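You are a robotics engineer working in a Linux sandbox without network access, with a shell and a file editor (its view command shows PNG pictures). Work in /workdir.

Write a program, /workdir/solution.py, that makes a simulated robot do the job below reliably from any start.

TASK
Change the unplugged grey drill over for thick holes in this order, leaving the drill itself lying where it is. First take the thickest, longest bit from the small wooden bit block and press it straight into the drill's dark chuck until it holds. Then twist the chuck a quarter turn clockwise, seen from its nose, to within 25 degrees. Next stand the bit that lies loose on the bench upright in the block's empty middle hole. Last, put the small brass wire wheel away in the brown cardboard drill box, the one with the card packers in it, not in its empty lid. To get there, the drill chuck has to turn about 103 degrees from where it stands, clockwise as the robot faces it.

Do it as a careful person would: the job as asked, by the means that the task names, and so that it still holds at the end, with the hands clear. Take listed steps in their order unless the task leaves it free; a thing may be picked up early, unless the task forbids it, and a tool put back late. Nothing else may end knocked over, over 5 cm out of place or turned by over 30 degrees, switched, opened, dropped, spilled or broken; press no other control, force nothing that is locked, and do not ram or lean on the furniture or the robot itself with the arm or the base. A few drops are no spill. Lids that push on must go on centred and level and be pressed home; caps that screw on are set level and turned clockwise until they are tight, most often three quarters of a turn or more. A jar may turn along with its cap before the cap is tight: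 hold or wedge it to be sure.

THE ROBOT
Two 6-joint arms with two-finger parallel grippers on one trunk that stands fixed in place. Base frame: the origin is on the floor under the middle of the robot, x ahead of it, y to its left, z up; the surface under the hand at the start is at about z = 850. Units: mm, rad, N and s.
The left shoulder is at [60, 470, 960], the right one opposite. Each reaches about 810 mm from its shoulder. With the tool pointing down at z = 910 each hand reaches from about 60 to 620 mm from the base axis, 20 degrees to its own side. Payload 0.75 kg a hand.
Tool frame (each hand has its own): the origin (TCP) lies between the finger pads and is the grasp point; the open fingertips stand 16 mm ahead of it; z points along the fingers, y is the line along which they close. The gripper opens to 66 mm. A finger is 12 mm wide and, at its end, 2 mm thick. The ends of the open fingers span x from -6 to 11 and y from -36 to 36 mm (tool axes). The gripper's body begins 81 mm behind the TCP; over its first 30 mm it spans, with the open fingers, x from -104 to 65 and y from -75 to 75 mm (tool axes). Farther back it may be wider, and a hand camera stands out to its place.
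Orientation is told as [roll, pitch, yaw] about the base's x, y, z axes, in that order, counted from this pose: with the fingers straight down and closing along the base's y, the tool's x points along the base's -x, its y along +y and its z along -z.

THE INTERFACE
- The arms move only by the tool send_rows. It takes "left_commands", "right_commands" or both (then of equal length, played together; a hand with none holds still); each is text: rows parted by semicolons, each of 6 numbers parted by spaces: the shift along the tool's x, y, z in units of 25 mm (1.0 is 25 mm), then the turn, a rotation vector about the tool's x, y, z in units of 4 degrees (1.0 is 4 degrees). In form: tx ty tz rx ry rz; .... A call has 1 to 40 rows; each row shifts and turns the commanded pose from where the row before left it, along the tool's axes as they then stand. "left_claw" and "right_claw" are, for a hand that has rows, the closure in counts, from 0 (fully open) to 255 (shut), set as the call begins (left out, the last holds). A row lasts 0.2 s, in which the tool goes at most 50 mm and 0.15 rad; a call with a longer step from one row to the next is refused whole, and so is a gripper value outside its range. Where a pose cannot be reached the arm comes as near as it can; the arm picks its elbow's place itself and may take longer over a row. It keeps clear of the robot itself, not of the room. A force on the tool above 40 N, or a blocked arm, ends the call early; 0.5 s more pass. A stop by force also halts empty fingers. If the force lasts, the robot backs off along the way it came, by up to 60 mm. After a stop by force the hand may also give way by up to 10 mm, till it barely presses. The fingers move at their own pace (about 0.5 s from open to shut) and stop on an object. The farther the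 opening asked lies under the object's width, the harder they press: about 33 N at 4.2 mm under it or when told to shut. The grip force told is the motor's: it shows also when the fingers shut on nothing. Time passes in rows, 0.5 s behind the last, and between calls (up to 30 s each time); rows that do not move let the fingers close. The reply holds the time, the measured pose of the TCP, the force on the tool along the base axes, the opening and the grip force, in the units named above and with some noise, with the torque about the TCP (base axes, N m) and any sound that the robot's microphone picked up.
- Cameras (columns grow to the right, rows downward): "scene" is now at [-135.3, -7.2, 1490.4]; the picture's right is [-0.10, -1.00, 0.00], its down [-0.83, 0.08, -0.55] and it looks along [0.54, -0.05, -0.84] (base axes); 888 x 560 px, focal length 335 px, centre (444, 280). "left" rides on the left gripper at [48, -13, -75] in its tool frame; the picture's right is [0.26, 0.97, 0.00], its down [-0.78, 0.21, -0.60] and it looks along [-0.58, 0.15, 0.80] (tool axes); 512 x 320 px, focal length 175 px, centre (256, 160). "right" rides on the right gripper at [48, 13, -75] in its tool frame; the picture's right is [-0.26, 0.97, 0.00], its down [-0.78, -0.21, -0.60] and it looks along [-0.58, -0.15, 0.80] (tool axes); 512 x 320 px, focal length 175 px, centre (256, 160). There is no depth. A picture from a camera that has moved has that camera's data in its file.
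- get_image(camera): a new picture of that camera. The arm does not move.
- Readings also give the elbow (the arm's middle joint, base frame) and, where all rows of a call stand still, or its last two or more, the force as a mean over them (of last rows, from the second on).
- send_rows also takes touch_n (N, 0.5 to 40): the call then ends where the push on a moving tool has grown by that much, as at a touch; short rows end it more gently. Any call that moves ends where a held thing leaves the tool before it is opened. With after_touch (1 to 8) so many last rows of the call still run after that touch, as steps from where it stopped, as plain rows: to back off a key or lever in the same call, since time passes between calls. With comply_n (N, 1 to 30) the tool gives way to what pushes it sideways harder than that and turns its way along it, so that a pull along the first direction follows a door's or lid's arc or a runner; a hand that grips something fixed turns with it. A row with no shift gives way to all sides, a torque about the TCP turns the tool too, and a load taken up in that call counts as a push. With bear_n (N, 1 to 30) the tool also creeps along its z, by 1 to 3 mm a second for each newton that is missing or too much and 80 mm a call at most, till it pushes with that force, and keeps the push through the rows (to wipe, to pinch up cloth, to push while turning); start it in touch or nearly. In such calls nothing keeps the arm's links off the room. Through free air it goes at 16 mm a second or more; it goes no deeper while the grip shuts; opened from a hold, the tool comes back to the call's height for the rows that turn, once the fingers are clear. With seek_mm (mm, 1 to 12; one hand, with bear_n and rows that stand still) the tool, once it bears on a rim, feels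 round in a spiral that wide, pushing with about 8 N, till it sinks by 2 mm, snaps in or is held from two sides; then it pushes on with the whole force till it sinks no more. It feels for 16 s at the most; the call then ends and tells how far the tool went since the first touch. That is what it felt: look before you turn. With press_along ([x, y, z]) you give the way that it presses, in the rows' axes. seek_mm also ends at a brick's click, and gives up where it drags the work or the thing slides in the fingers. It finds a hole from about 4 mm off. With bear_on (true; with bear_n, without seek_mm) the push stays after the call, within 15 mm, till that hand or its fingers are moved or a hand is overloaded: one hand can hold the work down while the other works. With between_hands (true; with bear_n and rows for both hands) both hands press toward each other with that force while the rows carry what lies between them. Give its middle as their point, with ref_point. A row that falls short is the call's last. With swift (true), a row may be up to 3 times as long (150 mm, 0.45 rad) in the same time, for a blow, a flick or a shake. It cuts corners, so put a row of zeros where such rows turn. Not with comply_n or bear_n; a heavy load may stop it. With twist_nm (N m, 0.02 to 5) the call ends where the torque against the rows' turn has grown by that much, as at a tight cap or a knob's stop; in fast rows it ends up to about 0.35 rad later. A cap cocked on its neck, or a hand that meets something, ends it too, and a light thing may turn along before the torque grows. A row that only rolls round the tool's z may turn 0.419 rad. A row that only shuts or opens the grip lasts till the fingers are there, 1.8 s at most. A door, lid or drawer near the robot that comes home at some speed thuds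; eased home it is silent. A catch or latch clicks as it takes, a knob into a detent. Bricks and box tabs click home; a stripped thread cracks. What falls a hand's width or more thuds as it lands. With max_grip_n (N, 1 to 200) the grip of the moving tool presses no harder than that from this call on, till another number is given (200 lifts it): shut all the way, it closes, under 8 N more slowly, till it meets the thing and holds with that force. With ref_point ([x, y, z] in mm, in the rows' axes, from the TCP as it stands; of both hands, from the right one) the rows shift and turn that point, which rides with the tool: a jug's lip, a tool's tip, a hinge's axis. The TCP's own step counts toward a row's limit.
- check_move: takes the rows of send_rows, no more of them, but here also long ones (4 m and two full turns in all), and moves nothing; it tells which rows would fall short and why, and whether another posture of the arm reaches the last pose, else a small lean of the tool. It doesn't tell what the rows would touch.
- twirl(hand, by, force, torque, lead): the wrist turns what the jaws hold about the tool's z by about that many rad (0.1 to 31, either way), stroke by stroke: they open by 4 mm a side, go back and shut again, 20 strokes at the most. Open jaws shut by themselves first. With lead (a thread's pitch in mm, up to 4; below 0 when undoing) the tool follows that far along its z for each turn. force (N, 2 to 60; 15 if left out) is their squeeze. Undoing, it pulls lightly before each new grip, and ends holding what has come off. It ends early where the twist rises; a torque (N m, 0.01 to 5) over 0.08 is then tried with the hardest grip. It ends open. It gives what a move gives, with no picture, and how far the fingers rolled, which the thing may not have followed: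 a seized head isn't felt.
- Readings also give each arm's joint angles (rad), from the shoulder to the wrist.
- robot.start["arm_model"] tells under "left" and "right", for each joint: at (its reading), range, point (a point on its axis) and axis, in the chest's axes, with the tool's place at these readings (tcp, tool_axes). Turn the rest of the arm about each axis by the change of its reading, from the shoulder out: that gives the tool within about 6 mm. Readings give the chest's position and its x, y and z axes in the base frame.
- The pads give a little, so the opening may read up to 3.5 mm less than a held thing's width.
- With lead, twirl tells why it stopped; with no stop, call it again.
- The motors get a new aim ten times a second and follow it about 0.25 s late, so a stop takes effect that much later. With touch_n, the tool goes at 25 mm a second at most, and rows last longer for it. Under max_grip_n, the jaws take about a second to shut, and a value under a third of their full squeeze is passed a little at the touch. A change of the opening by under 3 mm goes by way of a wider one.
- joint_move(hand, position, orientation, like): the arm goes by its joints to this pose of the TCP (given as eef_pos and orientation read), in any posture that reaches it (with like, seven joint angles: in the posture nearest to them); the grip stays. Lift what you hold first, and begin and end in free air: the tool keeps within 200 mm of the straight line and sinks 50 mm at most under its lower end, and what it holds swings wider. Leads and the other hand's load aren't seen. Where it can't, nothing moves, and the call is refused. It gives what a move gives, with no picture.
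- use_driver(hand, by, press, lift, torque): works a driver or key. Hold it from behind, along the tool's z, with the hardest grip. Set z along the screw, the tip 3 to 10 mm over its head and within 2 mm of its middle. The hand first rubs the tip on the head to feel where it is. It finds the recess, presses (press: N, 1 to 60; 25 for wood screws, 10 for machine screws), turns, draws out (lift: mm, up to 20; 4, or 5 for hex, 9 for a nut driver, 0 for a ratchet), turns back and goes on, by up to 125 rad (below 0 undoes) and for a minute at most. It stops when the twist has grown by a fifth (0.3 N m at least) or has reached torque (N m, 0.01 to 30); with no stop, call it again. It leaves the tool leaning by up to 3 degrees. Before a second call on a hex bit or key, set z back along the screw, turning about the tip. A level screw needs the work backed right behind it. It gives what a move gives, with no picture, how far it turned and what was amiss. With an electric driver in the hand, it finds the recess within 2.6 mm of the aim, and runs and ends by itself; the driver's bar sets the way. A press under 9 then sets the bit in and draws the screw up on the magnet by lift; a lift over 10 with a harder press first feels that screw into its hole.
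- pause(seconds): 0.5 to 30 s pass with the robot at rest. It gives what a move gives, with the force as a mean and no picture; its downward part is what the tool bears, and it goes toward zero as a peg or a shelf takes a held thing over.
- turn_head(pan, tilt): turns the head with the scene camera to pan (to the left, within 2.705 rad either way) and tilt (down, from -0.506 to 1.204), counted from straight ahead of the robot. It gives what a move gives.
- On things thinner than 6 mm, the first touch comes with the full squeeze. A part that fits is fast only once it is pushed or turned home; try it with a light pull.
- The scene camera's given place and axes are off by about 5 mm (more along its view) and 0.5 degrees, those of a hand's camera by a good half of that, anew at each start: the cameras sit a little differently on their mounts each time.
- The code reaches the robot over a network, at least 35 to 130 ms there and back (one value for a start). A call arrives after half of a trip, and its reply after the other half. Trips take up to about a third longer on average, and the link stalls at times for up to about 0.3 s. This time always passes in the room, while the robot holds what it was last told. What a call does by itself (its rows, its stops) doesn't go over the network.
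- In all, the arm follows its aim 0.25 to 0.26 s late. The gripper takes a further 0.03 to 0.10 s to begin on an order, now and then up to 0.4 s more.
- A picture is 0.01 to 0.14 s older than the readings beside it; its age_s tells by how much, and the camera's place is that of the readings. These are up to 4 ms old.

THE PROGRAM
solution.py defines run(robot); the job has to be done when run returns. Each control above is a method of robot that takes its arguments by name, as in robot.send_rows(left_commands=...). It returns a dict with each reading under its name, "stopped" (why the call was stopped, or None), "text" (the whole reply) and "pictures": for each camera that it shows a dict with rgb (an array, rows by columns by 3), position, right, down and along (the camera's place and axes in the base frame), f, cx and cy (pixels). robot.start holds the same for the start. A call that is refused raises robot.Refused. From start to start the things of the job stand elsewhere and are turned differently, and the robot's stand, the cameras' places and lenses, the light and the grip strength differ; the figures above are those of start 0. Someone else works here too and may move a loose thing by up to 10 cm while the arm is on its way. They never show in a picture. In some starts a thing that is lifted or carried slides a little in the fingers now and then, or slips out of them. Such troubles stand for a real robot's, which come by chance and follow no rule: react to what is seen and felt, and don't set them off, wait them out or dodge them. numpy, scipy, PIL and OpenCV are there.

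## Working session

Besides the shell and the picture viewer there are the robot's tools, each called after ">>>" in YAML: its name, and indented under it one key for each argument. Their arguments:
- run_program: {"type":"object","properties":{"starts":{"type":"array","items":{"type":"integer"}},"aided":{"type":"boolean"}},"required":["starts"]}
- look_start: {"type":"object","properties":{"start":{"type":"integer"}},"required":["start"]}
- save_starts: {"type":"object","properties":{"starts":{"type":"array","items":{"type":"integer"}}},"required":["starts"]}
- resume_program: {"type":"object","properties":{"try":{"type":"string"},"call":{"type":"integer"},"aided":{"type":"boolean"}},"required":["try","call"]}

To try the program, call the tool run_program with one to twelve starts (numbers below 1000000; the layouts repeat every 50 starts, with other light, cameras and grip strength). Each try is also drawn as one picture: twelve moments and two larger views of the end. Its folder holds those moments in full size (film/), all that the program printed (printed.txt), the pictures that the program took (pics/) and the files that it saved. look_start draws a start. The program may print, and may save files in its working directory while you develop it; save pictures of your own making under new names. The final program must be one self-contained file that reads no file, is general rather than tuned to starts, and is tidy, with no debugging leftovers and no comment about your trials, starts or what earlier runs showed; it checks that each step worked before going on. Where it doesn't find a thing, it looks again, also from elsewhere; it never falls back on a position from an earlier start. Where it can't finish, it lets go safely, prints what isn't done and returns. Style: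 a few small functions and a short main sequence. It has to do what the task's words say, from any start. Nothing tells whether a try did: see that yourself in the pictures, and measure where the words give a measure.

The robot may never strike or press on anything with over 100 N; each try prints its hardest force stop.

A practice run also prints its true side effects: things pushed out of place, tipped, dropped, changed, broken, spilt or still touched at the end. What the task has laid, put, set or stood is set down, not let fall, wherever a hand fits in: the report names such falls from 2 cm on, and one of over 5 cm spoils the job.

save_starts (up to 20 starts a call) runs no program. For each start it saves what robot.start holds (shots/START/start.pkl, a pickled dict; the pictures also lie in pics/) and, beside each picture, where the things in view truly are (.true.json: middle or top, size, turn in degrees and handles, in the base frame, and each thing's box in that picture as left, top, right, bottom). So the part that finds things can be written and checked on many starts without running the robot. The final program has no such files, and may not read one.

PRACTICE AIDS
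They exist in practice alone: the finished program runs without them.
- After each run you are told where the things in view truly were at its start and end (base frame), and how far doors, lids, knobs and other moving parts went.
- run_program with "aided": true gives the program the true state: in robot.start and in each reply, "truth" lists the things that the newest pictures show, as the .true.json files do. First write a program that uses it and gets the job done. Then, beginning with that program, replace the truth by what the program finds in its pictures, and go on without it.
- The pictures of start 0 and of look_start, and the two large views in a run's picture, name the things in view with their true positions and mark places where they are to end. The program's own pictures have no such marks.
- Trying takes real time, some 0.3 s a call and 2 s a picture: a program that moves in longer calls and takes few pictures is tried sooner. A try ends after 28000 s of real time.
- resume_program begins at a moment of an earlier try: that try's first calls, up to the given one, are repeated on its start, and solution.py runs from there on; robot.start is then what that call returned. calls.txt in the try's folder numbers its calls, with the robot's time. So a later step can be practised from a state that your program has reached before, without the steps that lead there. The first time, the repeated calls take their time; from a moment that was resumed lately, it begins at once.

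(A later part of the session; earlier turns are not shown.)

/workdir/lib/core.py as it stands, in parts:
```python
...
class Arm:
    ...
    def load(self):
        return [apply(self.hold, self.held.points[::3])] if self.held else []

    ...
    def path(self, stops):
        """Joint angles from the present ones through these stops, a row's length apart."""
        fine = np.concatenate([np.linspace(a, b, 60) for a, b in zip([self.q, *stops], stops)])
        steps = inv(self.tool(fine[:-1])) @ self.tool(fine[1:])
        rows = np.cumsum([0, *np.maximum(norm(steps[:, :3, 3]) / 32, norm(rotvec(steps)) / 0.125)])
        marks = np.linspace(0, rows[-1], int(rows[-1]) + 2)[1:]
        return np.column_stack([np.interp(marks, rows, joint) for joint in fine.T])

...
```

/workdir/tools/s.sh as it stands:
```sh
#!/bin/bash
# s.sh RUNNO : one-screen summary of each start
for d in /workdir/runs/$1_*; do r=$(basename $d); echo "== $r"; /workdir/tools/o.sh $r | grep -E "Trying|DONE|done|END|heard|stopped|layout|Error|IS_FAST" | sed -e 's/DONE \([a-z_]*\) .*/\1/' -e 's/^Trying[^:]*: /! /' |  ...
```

>>> run_program:
  starts: [156,161,164,193,195,160]
  aided: true

```text
start 156: the program ran to its end; ended at 666 s after 385 calls; force stops 0; side effects: none; picture: runs/041_start156/film.png
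truly, at the start (base frame, mm): drill chuck nose middle [367.0, -20.0, 883.0], turned 90.0 degrees; drill chuck middle [387.0, -21.0, 883.0], turned to 1.0 degrees (shut 0.0, open 360.0); medium drill bit middle [316.0, -230.0, 853.0], turned -90.0 degrees; bit block slot top [459.0, -128.0, 857.0], turned -178.0 degrees; wire wheel middle [402.0, 235.0, 874.0], turned 61.0 degrees; cardboard drill box top [619.0, 260.0, 853.0], turned -85.0 degrees; thick drill bit middle [417.0, -130.0, 911.0], turned -178.0 degrees; thin drill bit middle [501.0, -126.0, 899.0], turned -178.0 degrees; drill bit block middle [459.0, -128.0, 865.0], turned -178.0 degrees; grey drill cord middle [535.0, -193.0, 893.0]; electric drill middle [494.0, 13.0, 877.0], turned 0.0 degrees; drill plug middle [584.0, -150.0, 871.0], turned -90.0 degrees; drill trigger middle [525.0, 26.0, 874.0], slid to -0.0 (shut 0.0, open 7.0); wood chip middle [543.0, -445.0, 852.0], turned -120.0 degrees
truly, at the end (base frame, mm): drill chuck nose middle [367.0, -21.0, 884.0], turned -90.0 degrees; drill chuck middle [388.0, -21.0, 884.0], turned to -94.7 degrees (shut 0.0, open 360.0); medium drill bit middle [460.0, -134.0, 905.0], turned 57.0 degrees; bit block slot top [460.0, -133.0, 857.0], turned -173.0 degrees; wire wheel middle [605.0, 287.0, 867.0], turned -157.0 degrees; cardboard drill box top [619.0, 260.0, 853.0], turned -85.0 degrees; cartridge fuse middle [384.0, -570.0, 857.0], turned -80.0 degrees; cartridge fuse middle [384.0, -645.0, 857.0], turned -105.0 degrees; wood chip middle [543.0, -445.0, 852.0], turned -120.0 degrees; timber batten middle [300.0, 770.0, 870.0], turned -88.0 degrees; gate battery middle [495.0, -690.0, 897.0], turned -87.0 degrees; cardboard box lid middle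 [598.0, 515.0, 926.0], turned -85.0 degrees; grey drill cord middle [534.0, -193.0, 892.0]; inner bench outlet switch middle [625.0, -645.0, 1033.0], turned to 0.0 degrees (shut 0.0, open 48.0); drill bit block middle [460.0, -133.0, 865.0], turned -173.0 degrees; marked pine block middle [490.0, 750.0, 867.0], turned -86.0 degrees
truly, parts that move: drill chuck turns from 0 (shut) to 360 (open) degrees: 1 at the start, -94.7 to 1 on the way, -94.7 at the end; drill trigger slides from 0 (shut) to 7 (open) mm: -0 at the start, -0 to -0 on the way, -0 at the end; inner bench outlet switch turns from 0 (shut) to 48 (open) degrees: 0 at the start, 0 to 0 on the way, 0 at the end; blue charger black clamp lever turns from 0 (shut) to 28 (open) degrees: -0 at the start, -0 to -0 on the way, -0 at the end; multimeter dial turns from 0 (shut) to 180 (open) degrees: 0 at the start, 0 to 0 on the way, 0 at the end; start key slides from 0 (shut) to 2 (open) mm: -0 at the start, -0 to -0 on the way, -0 at the end; charge rate knob turns from 0 (shut) to 120 (open) degrees: 60 at the start, 60 to 60 on the way, 60 at the end

start 161: the program ran to its end; ended at 961 s after 626 calls; force stops 0; side effects: bit was dropped, not set down; picture: runs/041_start161/film.png
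truly, at the start (base frame, mm): drill chuck nose middle [417.0, -19.0, 883.0], turned 89.0 degrees; drill chuck middle [437.0, -19.0, 883.0], turned to 1.1 degrees (shut 0.0, open 360.0); medium drill bit middle [366.0, -230.0, 853.0], turned -90.0 degrees; bit block slot top [378.0, -272.0, 857.0], turned 177.0 degrees; wire wheel middle [375.0, 53.0, 874.0], turned -87.0 degrees; cardboard drill box top [669.0, 260.0, 853.0], turned -85.0 degrees; thick drill bit middle [336.0, -270.0, 911.0], turned 177.0 degrees; thin drill bit middle [420.0, -274.0, 899.0], turned 178.0 degrees; drill bit block middle [378.0, -272.0, 865.0], turned 177.0 degrees; grey drill cord middle [591.0, -216.0, 896.0]; electric drill middle [544.0, 14.0, 877.0], turned -1.0 degrees; drill trigger middle [575.0, 26.0, 874.0], slid to -0.0 (shut 0.0, open 7.0); drill plug middle [634.0, -150.0, 871.0], turned -90.0 degrees; wood chip middle [593.0, -445.0, 852.0], turned -120.0 degrees; cartridge fuse middle [434.0, -570.0, 857.0], turned -80.0 degrees
truly, at the end (base frame, mm): drill chuck nose middle [417.0, -19.0, 884.0], turned -90.0 degrees; drill chuck middle [437.0, -19.0, 884.0], turned to -90.6 degrees (shut 0.0, open 360.0); medium drill bit middle [394.0, -262.0, 905.0], turned -114.0 degrees; bit block slot top [394.0, -263.0, 857.0], turned -180.0 degrees; wire wheel middle [654.0, 286.0, 867.0], turned -160.0 degrees; cardboard drill box top [669.0, 261.0, 853.0], turned -85.0 degrees; cartridge fuse middle [434.0, -570.0, 857.0], turned -80.0 degrees; drill bit block middle [394.0, -263.0, 865.0], turned -180.0 degrees; thin drill bit middle [436.0, -262.0, 899.0], turned -180.0 degrees; cartridge fuse middle [434.0, -645.0, 857.0], turned -105.0 degrees; timber batten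 middle [350.0, 770.0, 870.0], turned -88.0 degrees; wood chip middle [593.0, -445.0, 852.0], turned -120.0 degrees; gate battery middle [545.0, -690.0, 897.0], turned -87.0 degrees; cardboard box lid middle [648.0, 515.0, 926.0], turned -85.0 degrees; grey drill cord middle [591.0, -216.0, 896.0]
truly, parts that move: drill chuck turns from 0 (shut) to 360 (open) degrees: 1.1 at the start, -90.6 to 1.8 on the way, -90.6 at the end; drill trigger slides from 0 (shut) to 7 (open) mm: -0 at the start, -0 to -0 on the way, -0 at the end; inner bench outlet switch turns from 0 (shut) to 48 (open) degrees: 0 at the start, 0 to 0 on the way, 0 at the end; blue charger black clamp lever turns from 0 (shut) to 28 (open) degrees: -0 at the start, -0 to -0 on the way, -0 at the end; multimeter dial turns from 0 (shut) to 180 (open) degrees: 0 at the start, 0 to 0 on the way, 0 at the end

start 164: the program ran to its end; ended at 476 s after 287 calls; force stops 0; side effects: none; picture: runs/041_start164/film.png
truly, at the start (base frame, mm): drill chuck nose middle [367.0, -20.0, 883.0], turned 90.0 degrees; drill chuck middle [387.0, -20.0, 883.0], turned to 1.1 degrees (shut 0.0, open 360.0); medium drill bit middle [316.0, -230.0, 853.0], turned -90.0 degrees; bit block slot top [487.0, -346.0, 857.0], turned -11.0 degrees; wire wheel middle [402.0, 190.0, 874.0], turned 170.0 degrees; cardboard drill box top [619.0, 260.0, 853.0], turned -85.0 degrees; thin drill bit middle [445.0, -339.0, 899.0], turned -12.0 degrees; grey drill cord middle [535.0, -208.0, 902.0]; electric drill middle [494.0, 14.0, 877.0], turned 0.0 degrees; thick drill bit middle [528.0, -354.0, 911.0], turned -11.0 degrees; drill bit block middle [487.0, -346.0, 865.0], turned -11.0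 degrees; drill trigger middle [525.0, 26.0, 874.0], slid to -0.0 (shut 0.0, open 7.0); drill plug middle [584.0, -150.0, 871.0], turned -90.0 degrees; wood chip middle [543.0, -445.0, 852.0], turned -120.0 degrees; cardboard drill box middle [619.0, 260.0, 887.0], turned -85.0 degrees
truly, at the end (base frame, mm): drill chuck nose middle [367.0, -20.0, 884.0], turned -91.0 degrees; drill chuck middle [388.0, -20.0, 884.0], turned to -95.6 degrees (shut 0.0, open 360.0); medium drill bit middle [488.0, -345.0, 905.0], turned 159.0 degrees; bit block slot top [487.0, -345.0, 857.0], turned -9.0 degrees; wire wheel middle [605.0, 257.0, 867.0], turned 86.0 degrees; cardboard drill box top [619.0, 260.0, 853.0], turned -85.0 degrees; cartridge fuse middle [384.0, -570.0, 857.0], turned -80.0 degrees; thin drill bit middle [444.0, -339.0, 899.0], turned -12.0 degrees; cartridge fuse middle [384.0, -645.0, 857.0], turned -105.0 degrees; drill bit block middle [487.0, -345.0, 865.0], turned -9.0 degrees; wood chip middle [543.0, -445.0, 852.0], turned -120.0 degrees; gate battery middle [495.0, -690.0, 897.0], turned -87.0 degrees; timber batten middle [300.0, 770.0, 870.0], turned -88.0 degrees; cardboard box lid middle [598.0, 515.0, 926.0], turned -85.0 degrees; grey drill cord middle [535.0, -208.0, 901.0]; inner bench outlet switch middle [625.0, -645.0, 1033.0], turned to 0.0 degrees (shut 0.0, open 48.0)
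truly, parts that move: drill chuck turns from 0 (shut) to 360 (open) degrees: 1.1 at the start, -95.6 to 1.1 on the way, -95.6 at the end; drill trigger slides from 0 (shut) to 7 (open) mm: -0 at the start, -0 to -0 on the way, -0 at the end; inner bench outlet switch turns from 0 (shut) to 48 (open) degrees: 0 at the start, 0 to 0 on the way, 0 at the end; blue charger black clamp lever turns from 0 (shut) to 28 (open) degrees: -0 at the start, -0 to -0 on the way, -0 at the end; blue charger red clamp lever turns from 0 (shut) to 28 (open) degrees: -0 at the start, -0 to -0 on the way, -0 at the end; multimeter dial turns from 0 (shut) to 180 (open) degrees: 0 at the start, 0 to 0 on the way, 0 at the end; start key slides from 0 (shut) to 2 (open) mm: -0 at the start, -0 to -0 on the way, -0 at the end; rate key slides from 0 (shut) to 2 (open) mm: -0 at the start, -0 to -0 on the way, -0 at the end

start 193: the program ran to its end; ended at 487 s after 283 calls; force stops 0; side effects: none; picture: runs/041_start193/film.png
truly, at the start (base frame, mm): drill chuck nose middle [367.0, 31.0, 883.0], turned 89.0 degrees; drill chuck middle [387.0, 31.0, 883.0], turned to 1.1 degrees (shut 0.0, open 360.0); medium drill bit middle [316.0, -180.0, 853.0], turned -90.0 degrees; bit block slot top [486.0, -288.0, 857.0], turned -142.0 degrees; wire wheel middle [362.0, 187.0, 874.0], turned 58.0 degrees; cardboard drill box top [619.0, 310.0, 853.0], turned -85.0 degrees; thick drill bit middle [453.0, -314.0, 911.0], turned -142.0 degrees; grey drill cord middle [521.0, -151.0, 899.0]; thin drill bit middle [519.0, -262.0, 899.0], turned -142.0 degrees; drill bit block middle [486.0, -288.0, 865.0], turned -142.0 degrees; electric drill middle [494.0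, 64.0, 877.0], turned -1.0 degrees; drill trigger middle [525.0, 77.0, 874.0], slid to -0.0 (shut 0.0, open 7.0); drill plug middle [584.0, -100.0, 871.0], turned -90.0 degrees; wood chip middle [543.0, -395.0, 852.0], turned -120.0 degrees; cartridge fuse middle [384.0, -520.0, 857.0], turned -80.0 degrees
truly, at the end (base frame, mm): drill chuck nose middle [367.0, 35.0, 884.0], turned -92.0 degrees; drill chuck middle [388.0, 34.0, 884.0], turned to -94.2 degrees (shut 0.0, open 360.0); medium drill bit middle [487.0, -289.0, 905.0], turned 148.0 degrees; bit block slot top [487.0, -289.0, 857.0], turned -144.0 degrees; wire wheel middle [603.0, 312.0, 868.0], turned -38.0 degrees; cardboard drill box top [619.0, 310.0, 853.0], turned -85.0 degrees; cartridge fuse middle [384.0, -520.0, 857.0], turned -80.0 degrees; cartridge fuse middle [384.0, -595.0, 857.0], turned -105.0 degrees; gate battery middle [495.0, -640.0, 897.0], turned -87.0 degrees; drill bit block middle [487.0, -289.0, 865.0], turned -144.0 degrees; wood chip middle [543.0, -395.0, 852.0], turned -120.0 degrees; thin drill bit middle [522.0, -264.0, 899.0], turned -144.0 degrees; inner bench outlet switch middle [625.0, -595.0, 1033.0], turned to 0.0 degrees (shut 0.0, open 48.0); cardboard box lid middle [598.0, 565.0, 926.0], turned -85.0 degrees; timber batten middle [300.0, 820.0, 870.0], turned -88.0 degrees; grey drill cord middle [521.0, -150.0, 898.0]
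truly, parts that move: drill chuck turns from 0 (shut) to 360 (open) degrees: 1.1 at the start, -94.2 to 1.1 on the way, -94.2 at the end; drill trigger slides from 0 (shut) to 7 (open) mm: -0 at the start, -0 to -0 on the way, -0 at the end; inner bench outlet switch turns from 0 (shut) to 48 (open) degrees: 0 at the start, 0 to 0 on the way, 0 at the end; blue charger black clamp lever turns from 0 (shut) to 28 (open) degrees: -0 at the start, -0 to -0 on the way, -0 at the end; multimeter dial turns from 0 (shut) to 180 (open) degrees: 0 at the start, 0 to 0 on the way, 0 at the end; blue charger red clamp lever turns from 0 (shut) to 28 (open) degrees: -0 at the start, -0 to -0 on the way, -0 at the end; charge rate knob turns from 0 (shut) to 120 (open) degrees: 60 at the start, 60 to 60 on the way, 60 at the end

start 195: the program ran to its end; ended at 1228 s after 723 calls; force stops 0; side effects: wire wheel is still touched; picture: runs/041_start195/film.png
truly, at the start (base frame, mm): drill chuck nose middle [355.0, -66.0, 874.0], turned 92.0 degrees; drill chuck middle [374.0, -73.0, 877.0], turned to 12.8 degrees (shut 0.0, open 360.0); medium drill bit middle [316.0, -280.0, 853.0], turned -90.0 degrees; bit block slot top [450.0, -285.0, 857.0], turned -1.0 degrees; wire wheel middle [270.0, 2.0, 874.0], turned -11.0 degrees; cardboard drill box top [619.0, 210.0, 853.0], turned -85.0 degrees; thin drill bit middle [408.0, -284.0, 899.0], turned -1.0 degrees; thick drill bit middle [492.0, -286.0, 911.0], turned -1.0 degrees; drill bit block middle [450.0, -285.0, 865.0], turned -1.0 degrees; cardboard box lid middle [598.0, 465.0, 926.0], turned -85.0 degrees; electric drill middle [485.0, -79.0, 892.0], turned -21.0 degrees; marked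 pine block middle [490.0, 700.0, 867.0], turned -86.0 degrees; drill plug middle [567.0, -214.0, 872.0], turned -102.0 degrees; drill trigger middle [518.0, -78.0, 896.0], slid to -0.0 (shut 0.0, open 7.0); timber batten middle [300.0, 720.0, 870.0], turned -88.0 degrees; grey drill cord middle [547.0, -80.0, 911.0]
truly, at the end (base frame, mm): drill chuck nose middle [358.0, -62.0, 875.0], turned -111.0 degrees; drill chuck middle [377.0, -69.0, 877.0], turned to -78.0 degrees (shut 0.0, open 360.0); medium drill bit middle [445.0, -288.0, 905.0], turned -140.0 degrees; bit block slot top [445.0, -288.0, 857.0], turned -2.0 degrees; wire wheel middle [208.0, 37.0, 838.0], turned 85.0 degrees; cardboard drill box top [619.0, 210.0, 853.0], turned -85.0 degrees; thin drill bit middle [402.0, -287.0, 899.0], turned -2.0 degrees; cartridge fuse middle [384.0, -620.0, 857.0], turned -80.0 degrees; drill bit block middle [445.0, -288.0, 865.0], turned -2.0 degrees; timber batten middle [300.0, 720.0, 870.0], turned -88.0 degrees; cartridge fuse middle [384.0, -695.0, 857.0], turned -105.0 degrees; wood chip middle [543.0, -495.0, 852.0], turned -120.0 degrees; cardboard box lid middle [598.0, 465.0, 926.0], turned -85.0 degrees; marked pine block middle [490.0, 700.0, 867.0], turned -86.0 degrees; gate battery middle [495.0, -740.0, 897.0], turned -87.0 degrees; drill plug middle [566.0, -213.0, 872.0], turned -102.0 degrees
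truly, parts that move: drill chuck turns from 0 (shut) to 360 (open) degrees: 12.8 at the start, -78 to 15.3 on the way, -78 at the end; drill trigger slides from 0 (shut) to 7 (open) mm: -0 at the start, -0 to -0 on the way, -0 at the end; blue charger black clamp lever turns from 0 (shut) to 28 (open) degrees: -0 at the start, -0 to -0 on the way, -0 at the end; start key slides from 0 (shut) to 2 (open) mm: -0 at the start, -0 to -0 on the way, -0 at the end

start 160: the program ran to its end; ended at 520 s after 320 calls; force stops 0; side effects: none; picture: runs/041_start160/film.png
truly, at the start (base frame, mm): drill chuck nose middle [355.0, -66.0, 874.0], turned 92.0 degrees; drill chuck middle [374.0, -73.0, 877.0], turned to 12.8 degrees (shut 0.0, open 360.0); medium drill bit middle [316.0, -280.0, 853.0], turned -90.0 degrees; bit block slot top [441.0, -385.0, 857.0], turned -50.0 degrees; wire wheel middle [318.0, 69.0, 874.0], turned -128.0 degrees; cardboard drill box top [619.0, 210.0, 853.0], turned -85.0 degrees; thin drill bit middle [414.0, -353.0, 899.0], turned -50.0 degrees; cardboard box lid middle [598.0, 465.0, 926.0], turned -85.0 degrees; electric drill middle [485.0, -79.0, 892.0], turned -21.0 degrees; drill bit block middle [441.0, -385.0, 865.0], turned -50.0 degrees; thick drill bit middle [468.0, -417.0, 911.0], turned -50.0 degrees; drill trigger middle [518.0, -78.0, 896.0], slid to -0.0 (shut 0.0, open 7.0); marked pine block middle [490.0, 700.0, 867.0], turned -86.0 degrees; grey drill cord middle [547.0, -80.0, 911.0]; timber batten middle [300.0, 720.0, 870.0], turned -88.0 degrees; drill plug middle [567.0, -214.0, 872.0], turned -102.0 degrees
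truly, at the end (base frame, mm): drill chuck nose middle [352.0, -77.0, 874.0], turned -101.0 degrees; drill chuck middle [372.0, -80.0, 876.0], turned to -93.2 degrees (shut 0.0, open 360.0); medium drill bit middle [436.0, -385.0, 905.0], turned 165.0 degrees; bit block slot top [437.0, -385.0, 857.0], turned -51.0 degrees; wire wheel middle [610.0, 245.0, 867.0], turned -166.0 degrees; cardboard drill box top [619.0, 210.0, 853.0], turned -85.0 degrees; thin drill bit middle [410.0, -352.0, 899.0], turned -51.0 degrees; drill bit block middle [437.0, -385.0, 865.0], turned -51.0 degrees; cartridge fuse middle [384.0, -620.0, 857.0], turned -80.0 degrees; timber batten middle [300.0, 720.0, 870.0], turned -88.0 degrees; cartridge fuse middle [384.0, -695.0, 857.0], turned -105.0 degrees; wood chip middle [543.0, -495.0, 852.0], turned -120.0 degrees; cardboard box lid middle [598.0, 465.0, 926.0], turned -85.0 degrees; marked pine block middle [490.0, 700.0, 867.0], turned -86.0 degrees; gate battery middle [495.0, -740.0, 897.0], turned -87.0 degrees; thick drill bit middle [305.0, -68.0, 869.0], turned -105.0 degrees
truly, parts that move: drill chuck turns from 0 (shut) to 360 (open) degrees: 12.8 at the start, -93.2 to 12.8 on the way, -93.2 at the end; drill trigger slides from 0 (shut) to 7 (open) mm: -0 at the start, -0 to 1 on the way, -0 at the end; blue charger black clamp lever turns from 0 (shut) to 28 (open) degrees: -0 at the start, -0 to -0 on the way, -0 at the end; multimeter dial turns from 0 (shut) to 180 (open) degrees: 0 at the start, 0 to 0 on the way, 0 at the end; inner bench outlet switch turns from 0 (shut) to 48 (open) degrees: 0 at the start, 0 to 0 on the way, 0 at the end
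```

```bash
cd /workdir; tools/s.sh 041; cat tools/o.sh
```

```text
== 041_start156
layout 6; [call 130 heard: snap];141 chuck_thick_bit;180 twist_chuck;! the loose bit has slid in the fingers;! the loose bit has slid in the fingers;338 stand_loose_bit;379 box_wheel;The job is done.;385 END real 878 s rss 557;

== 041_start160
layout 10; [call 114 heard: snap];125 chuck_thick_bit;191 twist_chuck;264 stand_loose_bit;314 box_wheel;The job is done.;320 END real 717 s rss 549;

== 041_start161
layout 11; [call 120 heard: snap];131 chuck_thick_bit;168 twist_chuck;! the loose bit does not find the hole;! the loose bit does not find the hole;! the loose bit does not find the hole;! the loose bit does not find the hole; [call 499 send_rows stopped: stopped in row 10 (right hand): the held thing left the tool; the commanded pose is now the measured one]; [call 499 heard: thud];! the right arm was stopped (stopped in row 10 (right hand): the held thing left the tool; the;579 stand_loose_bit;622 box_wheel;The job is done.;626 END real 1251 s rss 610;

== 041_start164
layout 14; [call 112 heard: snap];123 chuck_thick_bit;165 twist_chuck;237 stand_loose_bit;283 box_wheel;The job is done.;287 END real 619 s rss 531;

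== 041_start193
layout 43; [call 116 heard: snap];127 chuck_thick_bit;167 twist_chuck;235 stand_loose_bit;279 box_wheel;The job is done.;283 END real 615 s rss 534;

== 041_start195
layout 45; [call 104 heard: snap];115 chuck_thick_bit;166 twist_chuck;235 stand_loose_bit;! the wire wheel is nowhere to be seen;! the wire wheel is nowhere to be seen;! the wire wheel is nowhere to be seen;! the wire wheel is nowhere to be seen;! the wire wheel is nowhere to be seen;! the wire wheel is nowhere to be seen;! the wire wheel is nowhere to be seen;! the wire wheel is nowhere to be seen;Not done: put the wire wheel in the drill box;723 END real 1837 s rss 764;

#!/bin/bash
# o.sh RUN [from to] : compact trace
sed -e 's/np.float64//g' -e 's/^\[ *\([0-9]*\) *\([0-9]*\) cpu *[0-9]* v[0-9]*\]/\1/' -e 's/  */ /g' -e 's/\[ /[/g' -e 's/ \]/]/g' -e 's/\( 99\)\{4,\}/ ../' /workdir/runs/$1/out.txt | awk -v a=${2:-0} -v b=${3:-9999} '{if($1+0>0)n=$1+0; if(n>=a&&n<=b)print}' | cut -c1-150
```

View /workdir/runs/041_start195/film.png

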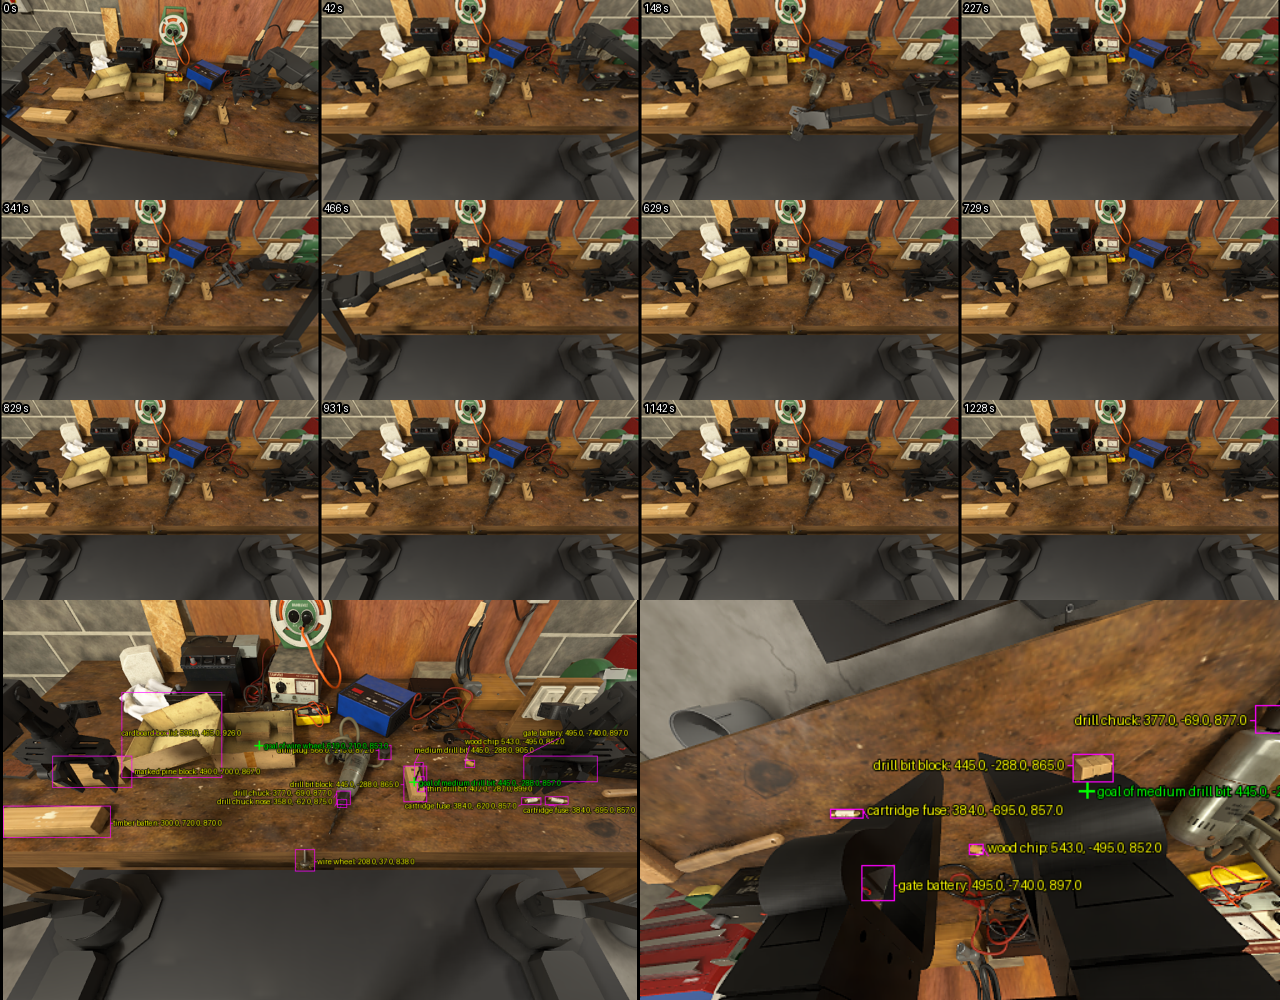

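```bash
cd /workdir && cat tools/track.py; sed -n 1,200p lib/devtrace.py; cat lib/off.py; cat lib/rec.py
```

```text
"""track.py RUN name[,name] : truth changes"""
import sys,pickle,numpy as np
D=pickle.load(open(f'/workdir/runs/{sys.argv[1]}/log.pkl','rb'));names=sys.argv[2].split(',');last=None;T={}
for c,(n,k,r) in enumerate(D['log']):
    for t in r.get('truth') or []:
        if 'centre' in t:T[t['name']]=t
    if all(x in T for x in names):
        now=np.concatenate([[*T[x]['centre'],T[x].get('yaw',T[x].get('now',0)),T[x].get('tilt',0)] for x in names])
        if last is None or np.abs(now-last).max()>=float(sys.argv[3] if len(sys.argv)>3 else 2):
            print(c+1,n[:4],{a:b for a,b in k.items() if 'claw' in a} or '',len(k.get('right_commands',k.get('left_commands','')).split(';')),*now.reshape(-1,5).astype(int));last=now
"""Dev only: wraps the program with a watchdog, a trace and a log."""
from rec import *
import signal,faulthandler,functools,os
def install(G):
    S={}
    def say(*a): print('[%4d %5.0f cpu%4.0f v%d]'%(len(S['rec'].log),S['rec'].t,time.process_time(),len(S['rec'].rig.views)),*a)
    G['say']=say
    def wrap(owner,name,after):
        get=owner.get if isinstance(owner,dict) else lambda n:getattr(owner,n,None)
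        f=get(name)
        if f is None:return
        @functools.wraps(f)
        def g(*a,**k):
            n=len(S['rec'].log);r=f(*a,**k)
            try: after(r,n,*a,**k)
            except Exception as e: print('trace error',name,repr(e))
            return r
        owner.__setitem__(name,g) if isinstance(owner,dict) else setattr(owner,name,g)
    Room,Arm=G['Room'],G['Arm'];A=np.array
    init=Room.__init__
    def init2(s,r): init(s,r);S['rec'].rig=s
    Room.__init__=init2
    S['fits']=[]
    def vid(v): return [i for i,w in enumerate(S['rec'].rig.views) if w.rgb is v.rgb][0]
    NAME={'thick bit':('thick drill bit',-53),'loose bit':('medium drill bit',-47),'drill':('drill chuck nose',7),'chuck':('drill chuck nose',7),'bit block':('drill bit block',-15),'wire wheel':('wire wheel',-17.3),'drill box':('cardboard drill box',-37)}
    def tr(n):
        t=S['rec'].truth.get(n)
        return '' if not t else '%s %s %s %s'%(n.split()[0],A(t['centre'],int),t.get('yaw',t.get('now')),t.get('tilt',''))
    def f_fit(r,n,part,guess,views,spread=None):
        ids=[vid(v) for v in views];riding=views[0] is not S['rec'].rig.views[ids[0]]
        S['fits'].append(dict(part=part.name,guess=guess,ids=ids,poses=[v.pose for v in views],spread=spread,result=r,truth=dict(S['rec'].truth),by=sys._getframe(2).f_code.co_name,call=n))
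        if S['fits'][-1]['by']=='search': S['fits'].pop();return
        nm,z=NAME.get(part.name,('',0));t=S['rec'].truth.get(nm);p=S['rec'].rig.right.tool()@r if riding else r
        say('fit#%d'%(len(S['fits'])-1),part.name,r[:3,3].round(1),'d',G['apply'](np.linalg.inv(guess),r[:3,3]).round(1),'c %.2f'%G['clearness'](part,r,views),
            A([G['clearness'](part,r,[v]) for v in views[-4:]]),'err',(G['apply'](p,[0,0,z])-t['centre']).round(1) if t else '')
    wrap(G,'fit',f_fit)
    def f_search(r,n,room,part,views,guesses,spread=None):
        if r: f_fit(room.places[part],n,part,room.places[part],views,spread)
        else: say('search',part.name,'nothing of',len(guesses))
    wrap(Room,'search',f_search)
    def f_choose(r,n,room,options,opening=None,but=None):
        who=sys._getframe(2).f_code.co_name;arm=r[0]
        c=room.clearances(arm.hand(opening or arm.width)+arm.load(),r[1],room.obstacles(arm,but)).min(1)
        if who!='inspect' or c.min()<20: say('choose',who,arm.name,'clear',np.minimum(c,99).astype(int),'q',arm.joints(r[1][-1]),*[np.round(x,2) for x in r[2:] if np.ndim(x)<2])
    wrap(Room,'choose',f_choose)
    follow=Arm.follow
    def follow2(arm,path,*a,**k):
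        room=S['rec'].rig
        if sys._getframe(1).f_code.co_name=='travel':
            c=room.clearances(arm.hand(arm.width)+arm.load(),arm.tool(path),room.obstacles(arm)).min(0)
            if c.min()<14: say('travel',arm.name,'clear',np.minimum(c,99).astype(int))
        return follow(arm,path,*a,**k)
    Arm.follow=follow2
    wrap(Arm,'settle',lambda r,n,arm,goal,point=np.zeros(3),*a,**k:say('settle',arm.name,len(S['rec'].log)-n,arm.gap(goal,point).round(1),tr('drill bit block') if arm.held else ''))
    wrap(Arm,'press',lambda r,n,arm,goal,point,force:say('press',arm.name,force.round(0),'at',G['apply'](arm.tool(),point).round(1),'gap',arm.gap(goal,point).round(1),'F',S['rec'].last[arm.name+'_force'],tr('thick drill bit') if arm.name=='right' else tr('drill chuck')))
    wrap(G,'sight_mouth',lambda r,n,room,*a,**k:say('SIGHT',r.round(1),tr('drill chuck nose'),tr('electric drill'),'trig',S['rec'].truth.get('drill trigger',{}).get('now')))
    wrap(G,'is_fast',lambda r,n,room:say('IS_FAST',r,G['apply'](np.linalg.inv(room.places[G['DRILL']])@room.right.tool(),room.right.tip)))
    wrap(Arm,'grip',lambda r,n,arm,o,*a:o==0 and say('grip',arm.name,r))
    wrap(Arm,'withdraw',lambda r,n,arm,*a:say('let go',arm.name,tr('drill chuck'),tr('electric drill'),'twisted %.1f'%np.degrees(S['rec'].rig.twisted)))
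    for st in ('chuck_thick_bit','twist_chuck','stand_loose_bit','box_wheel'):
        wrap(G,st,lambda r,n,room,st=st:say('DONE',st,*[tr(x) for x in('thick drill bit','drill chuck','medium drill bit','drill bit block','wire wheel')]))
    real=G['run']
    def run(robot):
        out=sys.stdout;sys.stdout=open('out.txt','w',buffering=1)
        def late(*a): raise KeyboardInterrupt('watchdog')
        limit=G.get('LIMIT',3000)
        faulthandler.dump_traceback_later(limit+90,exit=True,file=sys.stdout)
        faulthandler.enable(sys.stdout)
        try: signal.signal(signal.SIGALRM,late);signal.alarm(limit)
        except ValueError: print('no alarm')
        rec=S['rec']=Rec(robot);t0=time.time()
        try: G.get('main',real)(rec)
        except BaseException: print("\n".join(l for l in traceback.format_exc().split("\n") if "^^" not in l))
        signal.alarm(0);faulthandler.cancel_dump_traceback_later()
        say('END real %.0f s'%(time.time()-t0),'rss',__import__('resource').getrusage(0).ru_maxrss>>10)
        dump(rec,rec.rig,dict(fits=S['fits'],cord=rec.rig.cord,places={p.name:v for p,v in rec.rig.places.items()}))
    return run
"""Dev only: load logs offline."""
import sys,pickle;sys.path.insert(0,'/workdir/lib')
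from core import *
np.set_printoptions(precision=2,suppress=True,linewidth=200)
class Fake:
    def __init__(s,start): s.start=start
def load(run):
    import glob
    D=pickle.load(open(glob.glob(f'/workdir/runs/{run}/log.pkl')[0],'rb'))
    rig=Room(Fake(D['start']))
    H=[]
    for n,k,r in D['log']:
        if 'left_eef_pos' in r: rig.left.note(r);rig.right.note(r)
        if n=='get_image':H.append({a:(a.q,a.width) for a in (rig.left,rig.right)})
    for d,h in zip(D['views'],H):
        T=d['told'];v=View(dict(rgb=d['rgb'],f=d['f'],cx=d['lens'][0,2]+.5,cy=d['lens'][1,2]+.5,position=T[:3,3],right=T[:3,0],down=T[:3,1],along=T[:3,2]),getattr(rig,d['arm']) if d['arm'] else None,rig.arms)
        v.tag=d['tag'];v.hands=dict(zip((rig.left,rig.right),d['hands'])) if run>='020' else h;v.matches=d['matches'];rig.views.append(v)
        if d.get('width') is not None: v.width=d['width']
        if rig.reference is None and v.arm is None: rig.reference=v
    rig.errors=D['errors'];rig.assume(rig.errors)
    return rig,D
def crop(v,c,r,size=600,gamma=1,draw=()):
    u=v.project(c) if len(c)==3 else np.array(c,float)
    if len(c)==3: r=r*v.f/max(20,(np.array(c)-v.place)@v.pose[:3,2])
    s=size/(2*r);M=np.array([[s,0,size/2-s*u[0]],[0,s,size/2-s*u[1]]])
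    im=cv2.warpAffine(v.rgb,M,(size,size),flags=cv2.INTER_CUBIC)
    im=np.ascontiguousarray((255*(im/255.)**gamma).astype(np.uint8)[...,::-1])
    for pts,col in draw:
        pts=np.asarray(pts)
        if not len(pts):continue
        for p in (v.project(pts.reshape(-1,3)) if pts.shape[-1]==3 else pts):
            cv2.circle(im,tuple(int(a*16) for a in np.clip(M@[*p,1],-1e5,1e5)),20,col,-1,cv2.LINE_AA,4)
    return im
def sheet(ims,cols,out='view/a.png',labels=None):
    ims=[np.ascontiguousarray(i) for i in ims]
    for i,l in zip(ims,labels or []):cv2.putText(i,str(l),(4,18),0,.55,(0,255,255),1)
    while len(ims)%cols:ims.append(ims[0]*0)
    cv2.imwrite('/workdir/'+out,np.vstack([np.hstack(ims[i:i+cols]) for i in range(0,len(ims),cols)]))
def rect(v,o,ex,ey,xr,yr,s,gamma=.55,grid=10):
    xs=np.arange(xr[0],xr[1],1/s);ys=np.arange(yr[0],yr[1],1/s)
    P=np.array(o)+xs[None,:,None]*ex+ys[:,None,None]*ey
    uv=v.project(P).astype(np.float32)
    im=cv2.remap(v.rgb,uv[...,0],uv[...,1],cv2.INTER_CUBIC)
    im=np.ascontiguousarray((255*(im/255.)**gamma).astype(np.uint8)[...,::-1]);g=im.copy()
    if grid:
      for x in range(int(np.ceil(xr[0]/grid))*grid,xr[1],grid):cv2.line(g,(int((x-xr[0])*s),0),(int((x-xr[0])*s),9999),(0,255,0) if x else (0,0,255))
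      for y in range(int(np.ceil(yr[0]/grid))*grid,yr[1],grid):cv2.line(g,(0,int((y-yr[0])*s)),(9999,int((y-yr[0])*s)),(0,255,0) if y else (0,0,255))
    return cv2.addWeighted(im,.6,g,.4,0)

def shot(k):
    import json,glob
    S=pickle.load(open(f'/workdir/shots/{k}/start.pkl','rb'));rig=Rig(Fake(S))
    v=View(S['pictures']['scene'],None,rig.arms);rig.views.append(v)
    J=json.load(open(glob.glob(f'/workdir/shots/{k}/**/*scene*.true.json',recursive=True)[0]))
    J=J if isinstance(J,list) else [x for x in J.values() if isinstance(x,list)][0]
    return rig,{t['name']+('_top' if 'top' in t else ''):t for t in J}
def show(m,lo,hi):
    return cv2.applyColorMap(np.uint8(np.clip((m-lo)/(hi-lo),0,1)*255).T[::-1,::-1].copy(),cv2.COLORMAP_VIRIDIS)
def ground(R):
    R.bare=np.concatenate([v.hit(v.matches[0]) for v in R.views[:15] if v.matches]);R.front=np.percentile(R.bare[:,0],.3)-20
def places_at(R,D,fitno):
    P={p.name:p for p in(DRILL,BLOCK,THICK_BIT,LOOSE_BIT,WHEEL,BOX)}
    for f in D['extra']['fits'][:fitno]:
        if f['by']=='confirm' and f['part'] in P:R.places[P[f['part']]]=f['result']
def drawn(v,part,place,r=70,size=400,gamma=.7):
    return crop(v,apply(place,part.middle),r,size,gamma,[(apply(place,outline(part,place,v)[0]),(0,255,0))])
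def surveyed(run):
    import os
    R,D=load(run);ground(R);f=f'/tmp/surveyed_{run}.pkl';P=(DRILL,BLOCK,LOOSE_BIT,WHEEL,BOX)
    if not os.path.exists(f):
        A=R.views;V=R.views=A[:15]
        for p in P:R.search(p,V,candidates(p,V))
        R.map_clutter();R.map_cord();R.views=A
        pickle.dump(([R.places[p] for p in P],R.clutter,R.cord),open(f,'wb'))
    pl,R.clutter,R.cord=pickle.load(open(f,'rb'));R.places=dict(zip(P,pl))
    for a in R.arms:a.q=a.joints(R.high_pose(a,*R.PARK));a.width=66
    return R,D
"""Dev only: records every call and the views."""
import pickle,time,sys,traceback,numpy as np
np.set_printoptions(precision=2,suppress=True,linewidth=200)
class Rec:
    def __init__(s,robot):
        s._r=robot;s.start=robot.start;s.Refused=robot.Refused;s.log=[];s.truth={};s.t=0;s._note(robot.start);s.rig=None;s.states=[];s.truth0=None
    def _note(s,r):
        for t in r.get('truth') or []: s.truth[t['name']+('_top' if 'top' in t else '')]=t
        s.t=r.get('time',s.t)
    def __getattr__(s,n):
        def f(**k):
            if s.rig: s.states.append((len(s.log),[(a.q.copy(),a.aim.copy(),a.width) for a in (s.rig.left,s.rig.right)],len(s.rig.views),s.rig.errors.copy()))
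            try: r=getattr(s._r,n)(**k)
            except s.Refused as e: print('   [refused %s: %s]'%(n,e));raise
            s._note(r);s.last=r
            s.log.append((n,k,{a:b for a,b in r.items() if a!='pictures'}))
            if r.get('stopped'):print('   [call %d %s stopped: %s]'%(len(s.log),n,r['stopped']))
            for a in r:
                if 'sound' in a or 'heard' in a: print('   [call %d %s: %s]'%(len(s.log),a,r[a]))
            return r
        return f
def dump(rec,rig,extra=None):
    V=[dict(rgb=v.rgb,pose=v.pose,told=v.told,f=v.f,lens=v.lens,arm=v.arm.name if v.arm else None,tag=getattr(v,'tag',None),matches=v.matches,width=getattr(v,'width',None),hands=list(v.hands.values())) for v in rig.views] if rig else []
    pickle.dump(dict(start=rec.start,log=rec.log,views=V,errors=rig.errors if rig else None,truth=rec.truth,truth0=rec.truth0,extra=extra,states=rec.states),open('log.pkl','wb'))
def layout(rec):
    L=pickle.load(open('/workdir/lib/layouts.pkl','rb'))
    return int(np.argmin([sum(np.linalg.norm(np.subtract(T[n]['centre'],rec.truth[n]['centre'])) for n in('drill bit block','wire wheel','electric drill') if n in T and n in rec.truth)+1e3*sum(n not in T and n in rec.truth for n in('drill bit block','wire wheel')) for T in L]))
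```

```bash
cd /workdir && python3 tools/track.py 041_start195 "wire wheel" 2 | head -20; python3 - <<'EOF'
import pickle,glob,numpy as np,sys
sys.path.insert(0,'lib')
L=pickle.load(open('lib/layouts.pkl','rb'))
W=np.array([[*T['wire wheel']['centre'],T['medium drill bit']['centre'][0]-316 if 'medium drill bit' in T else -1] for T in L if 'wire wheel' in T])
print(np.sort(W[:,0]-np.maximum(W[:,3],0)).astype(int))
EOF
grep -l "wire" runs/*/out.txt | wc -l
```

```text
1 send  6 [270   2 874 -11   0]
76 send  25 [287  26 865 -75  60]
77 join  1 [ 263   61  865 -173   60]
78 paus  1 [207  38 838  86 141]
157 send {'right_claw': 255} 3 [207  38 838  86 143]
[249 249 250 256 257 266 270 278 282 286 288 291 295 303 304 306 307 312
 318 319 319 321 325 329 341 341 342 342 344 345 350 362 371 375 391 393
 402 402 403 406 406 410 412 414 416 442 446 448 451 451]
77
```

```bash
cd /workdir && tools/o.sh 041_start195 40 95; sed -n 70,80p runs/041_start195/calls.txt | cut -c1-200
```

```text
50 fit#0 drill [349.3 -62.7 873.9] d [0. 0. 0.] c 0.78 [0.87 0.93 0.97 0.99] err [0.7 0.8 0.7]
50 fit#1 bit block [450.6 -284.5 880.] d [0. 0. 0.] c 0.79 [0.68 0. 0.81 0.75] err [0.7 0.5 0.]
50 fit#2 loose bit [363.4 -279.7 853.2] d [0. 0. 0.] c 0.68 [0.58 0. 0.67 0.72] err [0.4 0.6 0.2]
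50 fit#3 wire wheel [269.6 2.3 890.8] d [0. 0. 0.] c 0.86 [0.92 0.68 0.96 0.] err [-0.4 0.5 -0.5]
50 fit#4 drill box [616.9 209.9 925.1] d [0. 0. 0.] c 0.57 [0.65 0.18 0.6 0.66] err [-1.9 0.3 1.1]
60 fit#5 bit block [450.4 -284.3 879.9] d [-0.3 0.2 -0.1] c 0.83 [0.87 0.8 0.8] err [0.4 0.7 -0.1]
60 fit#6 thick bit [492.4 -285.2 858.1] d [-0. 0. -0.3] c 0.42 [0.3 0.43 0.46] err [0.4 1.1 0.1]
60 fit#7 thin bit [408.3 -283.4 857.8] d [-0.1 -0.1 0.] c 0.52 [0.45 0.39 0.56] err 
60 fit#8 thick bit [408.2 -283.7 858.] d [0.2 -0.2 -0.1] c 0.10 [0.05 0.09 0.15] err [-85.6 1.8 -0.1]
60 fit#9 thin bit [492.4 -285.2 857.9] d [-0. -0. 0.] c 0.19 [0.19 0.18 0.14] err 
60 fit#10 thick bit [492.4 -285.2 858.1] d [-0. 0. -0.3] c 0.42 [0.3 0.43 0.46] err [0.4 1.1 0.1]
60 choose take right clear [22 21 46 43 94 99 69 99] q [0.07 0.73 1.19 0.86 1.55 -1.96]
64 fit#11 thick bit [492.6 -285.3 858.2] d [0.2 0.1 -0.1] c 0.39 [0.32 0.43 0.47 0.31] err [0.6 1. 0.2]
66 settle right 1 [0.2 -0.2 0.1] 
67 grip right 6.8
74 fit#12 drill [348.8 -63.2 875.3] d [1.4 0.6 -0.1] c 0.70 [0.6 0.76] err [0.3 0.3 1.9]
75 choose insert_thick_bit right clear [8 0 19 3 11 16 99 85 3] q [1.33 0.77 1.4 -0.9 1.15 -0.88] 0.17
75 travel right clear [81 99 93 87 84 83 86 92 .. 33 9 0]
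82 fit#13 thick bit [43.6 0.1 37.7] d [0.5 0.1 -2.1] c 0.67 [0.63 0.66] err [-0.6 0.2 -0.]
82 fit#14 thick bit [43.6 0. 37.6] d [0.1 -0.1 0.] c 0.69 [0.62 0.71] err [-0.6 0.2 0.1]
84 fit#15 drill [349. -62.4 873.7] d [-1.5 -0.8 -0.3] c 0.59 [0.52 0.59] err [0.4 1.1 0.5]
84 fit#16 chuck [348.9 -62.5 873.5] d [-0.2 0.1 -0.] c 0.48 [0.47 0.46] err [0.4 1. 0.2]
84 fit#17 thick bit [43.5 0. 37.8] d [-0.3 0. 0.1] c 0.74 [0.64 0.79] err [-0.6 0. 0.3]
84 SIGHT -22.1 drill [355 -66 874] 92.0 96 electric [485 -79 892] -21.0 9 trig -0.0
87 fit#18 drill [349.2 -62.8 873.9] d [0.4 0.2 0.4] c 0.59 [0.49 0.6] err [0.7 0.7 0.6]
87 fit#19 chuck [349.1 -62.9 874.2] d [0.3 0.1 -0.] c 0.45 [0.43 0.44] err [0.6 0.5 0.9]
87 fit#20 thick bit [43.4 0. 37.7] d [0. -0. -0.1] c 0.58 [0.61 0.5] err [0. -0.9 -0.5]
87 SIGHT -6.4 drill [355 -66 874] 92.0 96 electric [485 -79 892] -21.0 9 trig -0.0
89 settle right 2 [0.1 -0.2 0.1] drill [448 -285 865] -1.0 0
90 press right [0. -0. 0.] at [349.7 -63.8 873.5] gap [-0.2 0.7 -0.2] F [-1.4, -2.3, -3.9] thick [301 -44 876] 66.0 87
91 press right [0. -0. 0.] at [352.1 -64.6 873.6] gap [0.2 0.4 1.5] F [0.3, 3.9, -6.8] thick [303 -45 876] 67.0 87
92 press right [0. -0. 0.] at [353.1 -65.2 874.9] gap [0.9 0.4 1.4] F [0.7, 2.8, -7.4] thick [304 -46 878] 66.0 85
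94 fit#21 drill [349.9 -63.2 874.8] d [0.5 -0. 0.8] c 0.56 [0.58 0.53] err [-0.5 0.6 0.5]
94 fit#22 chuck [350.1 -63.3 874.5] d [-0.3 0.1 0.3] c 0.42 [0.42 0.4] err [-0.3 0.4 0.2]
94 fit#23 thick bit [42.9 -0.3 38.3] d [-0.8 -0.4 0.] c 0.42 [0.43 0.37] err [-1.2 -0.2 0.]
94 SIGHT 3.3 drill [357 -66 875] 93.0 96 electric [487 -74 893] -19.0 11 trig -0.0
95 press right [1. -0. 0.] at [354.3 -64. 878.3] gap [0.4 -0.9 -3.3] F [1.5, 3.0, 3.7] thick [305 -46 879] 66.0 86
70 126.2 s pause
71 126.2 s get_image
72 132.1 s send_rows
73 133.1 s pause
74 133.2 s get_image
75 139.3 s send_rows
76 145.7 s send_rows
77 146.5 s joint_move
78 147.6 s pause
79 147.6 s get_image
80 152.6 s send_rows
```

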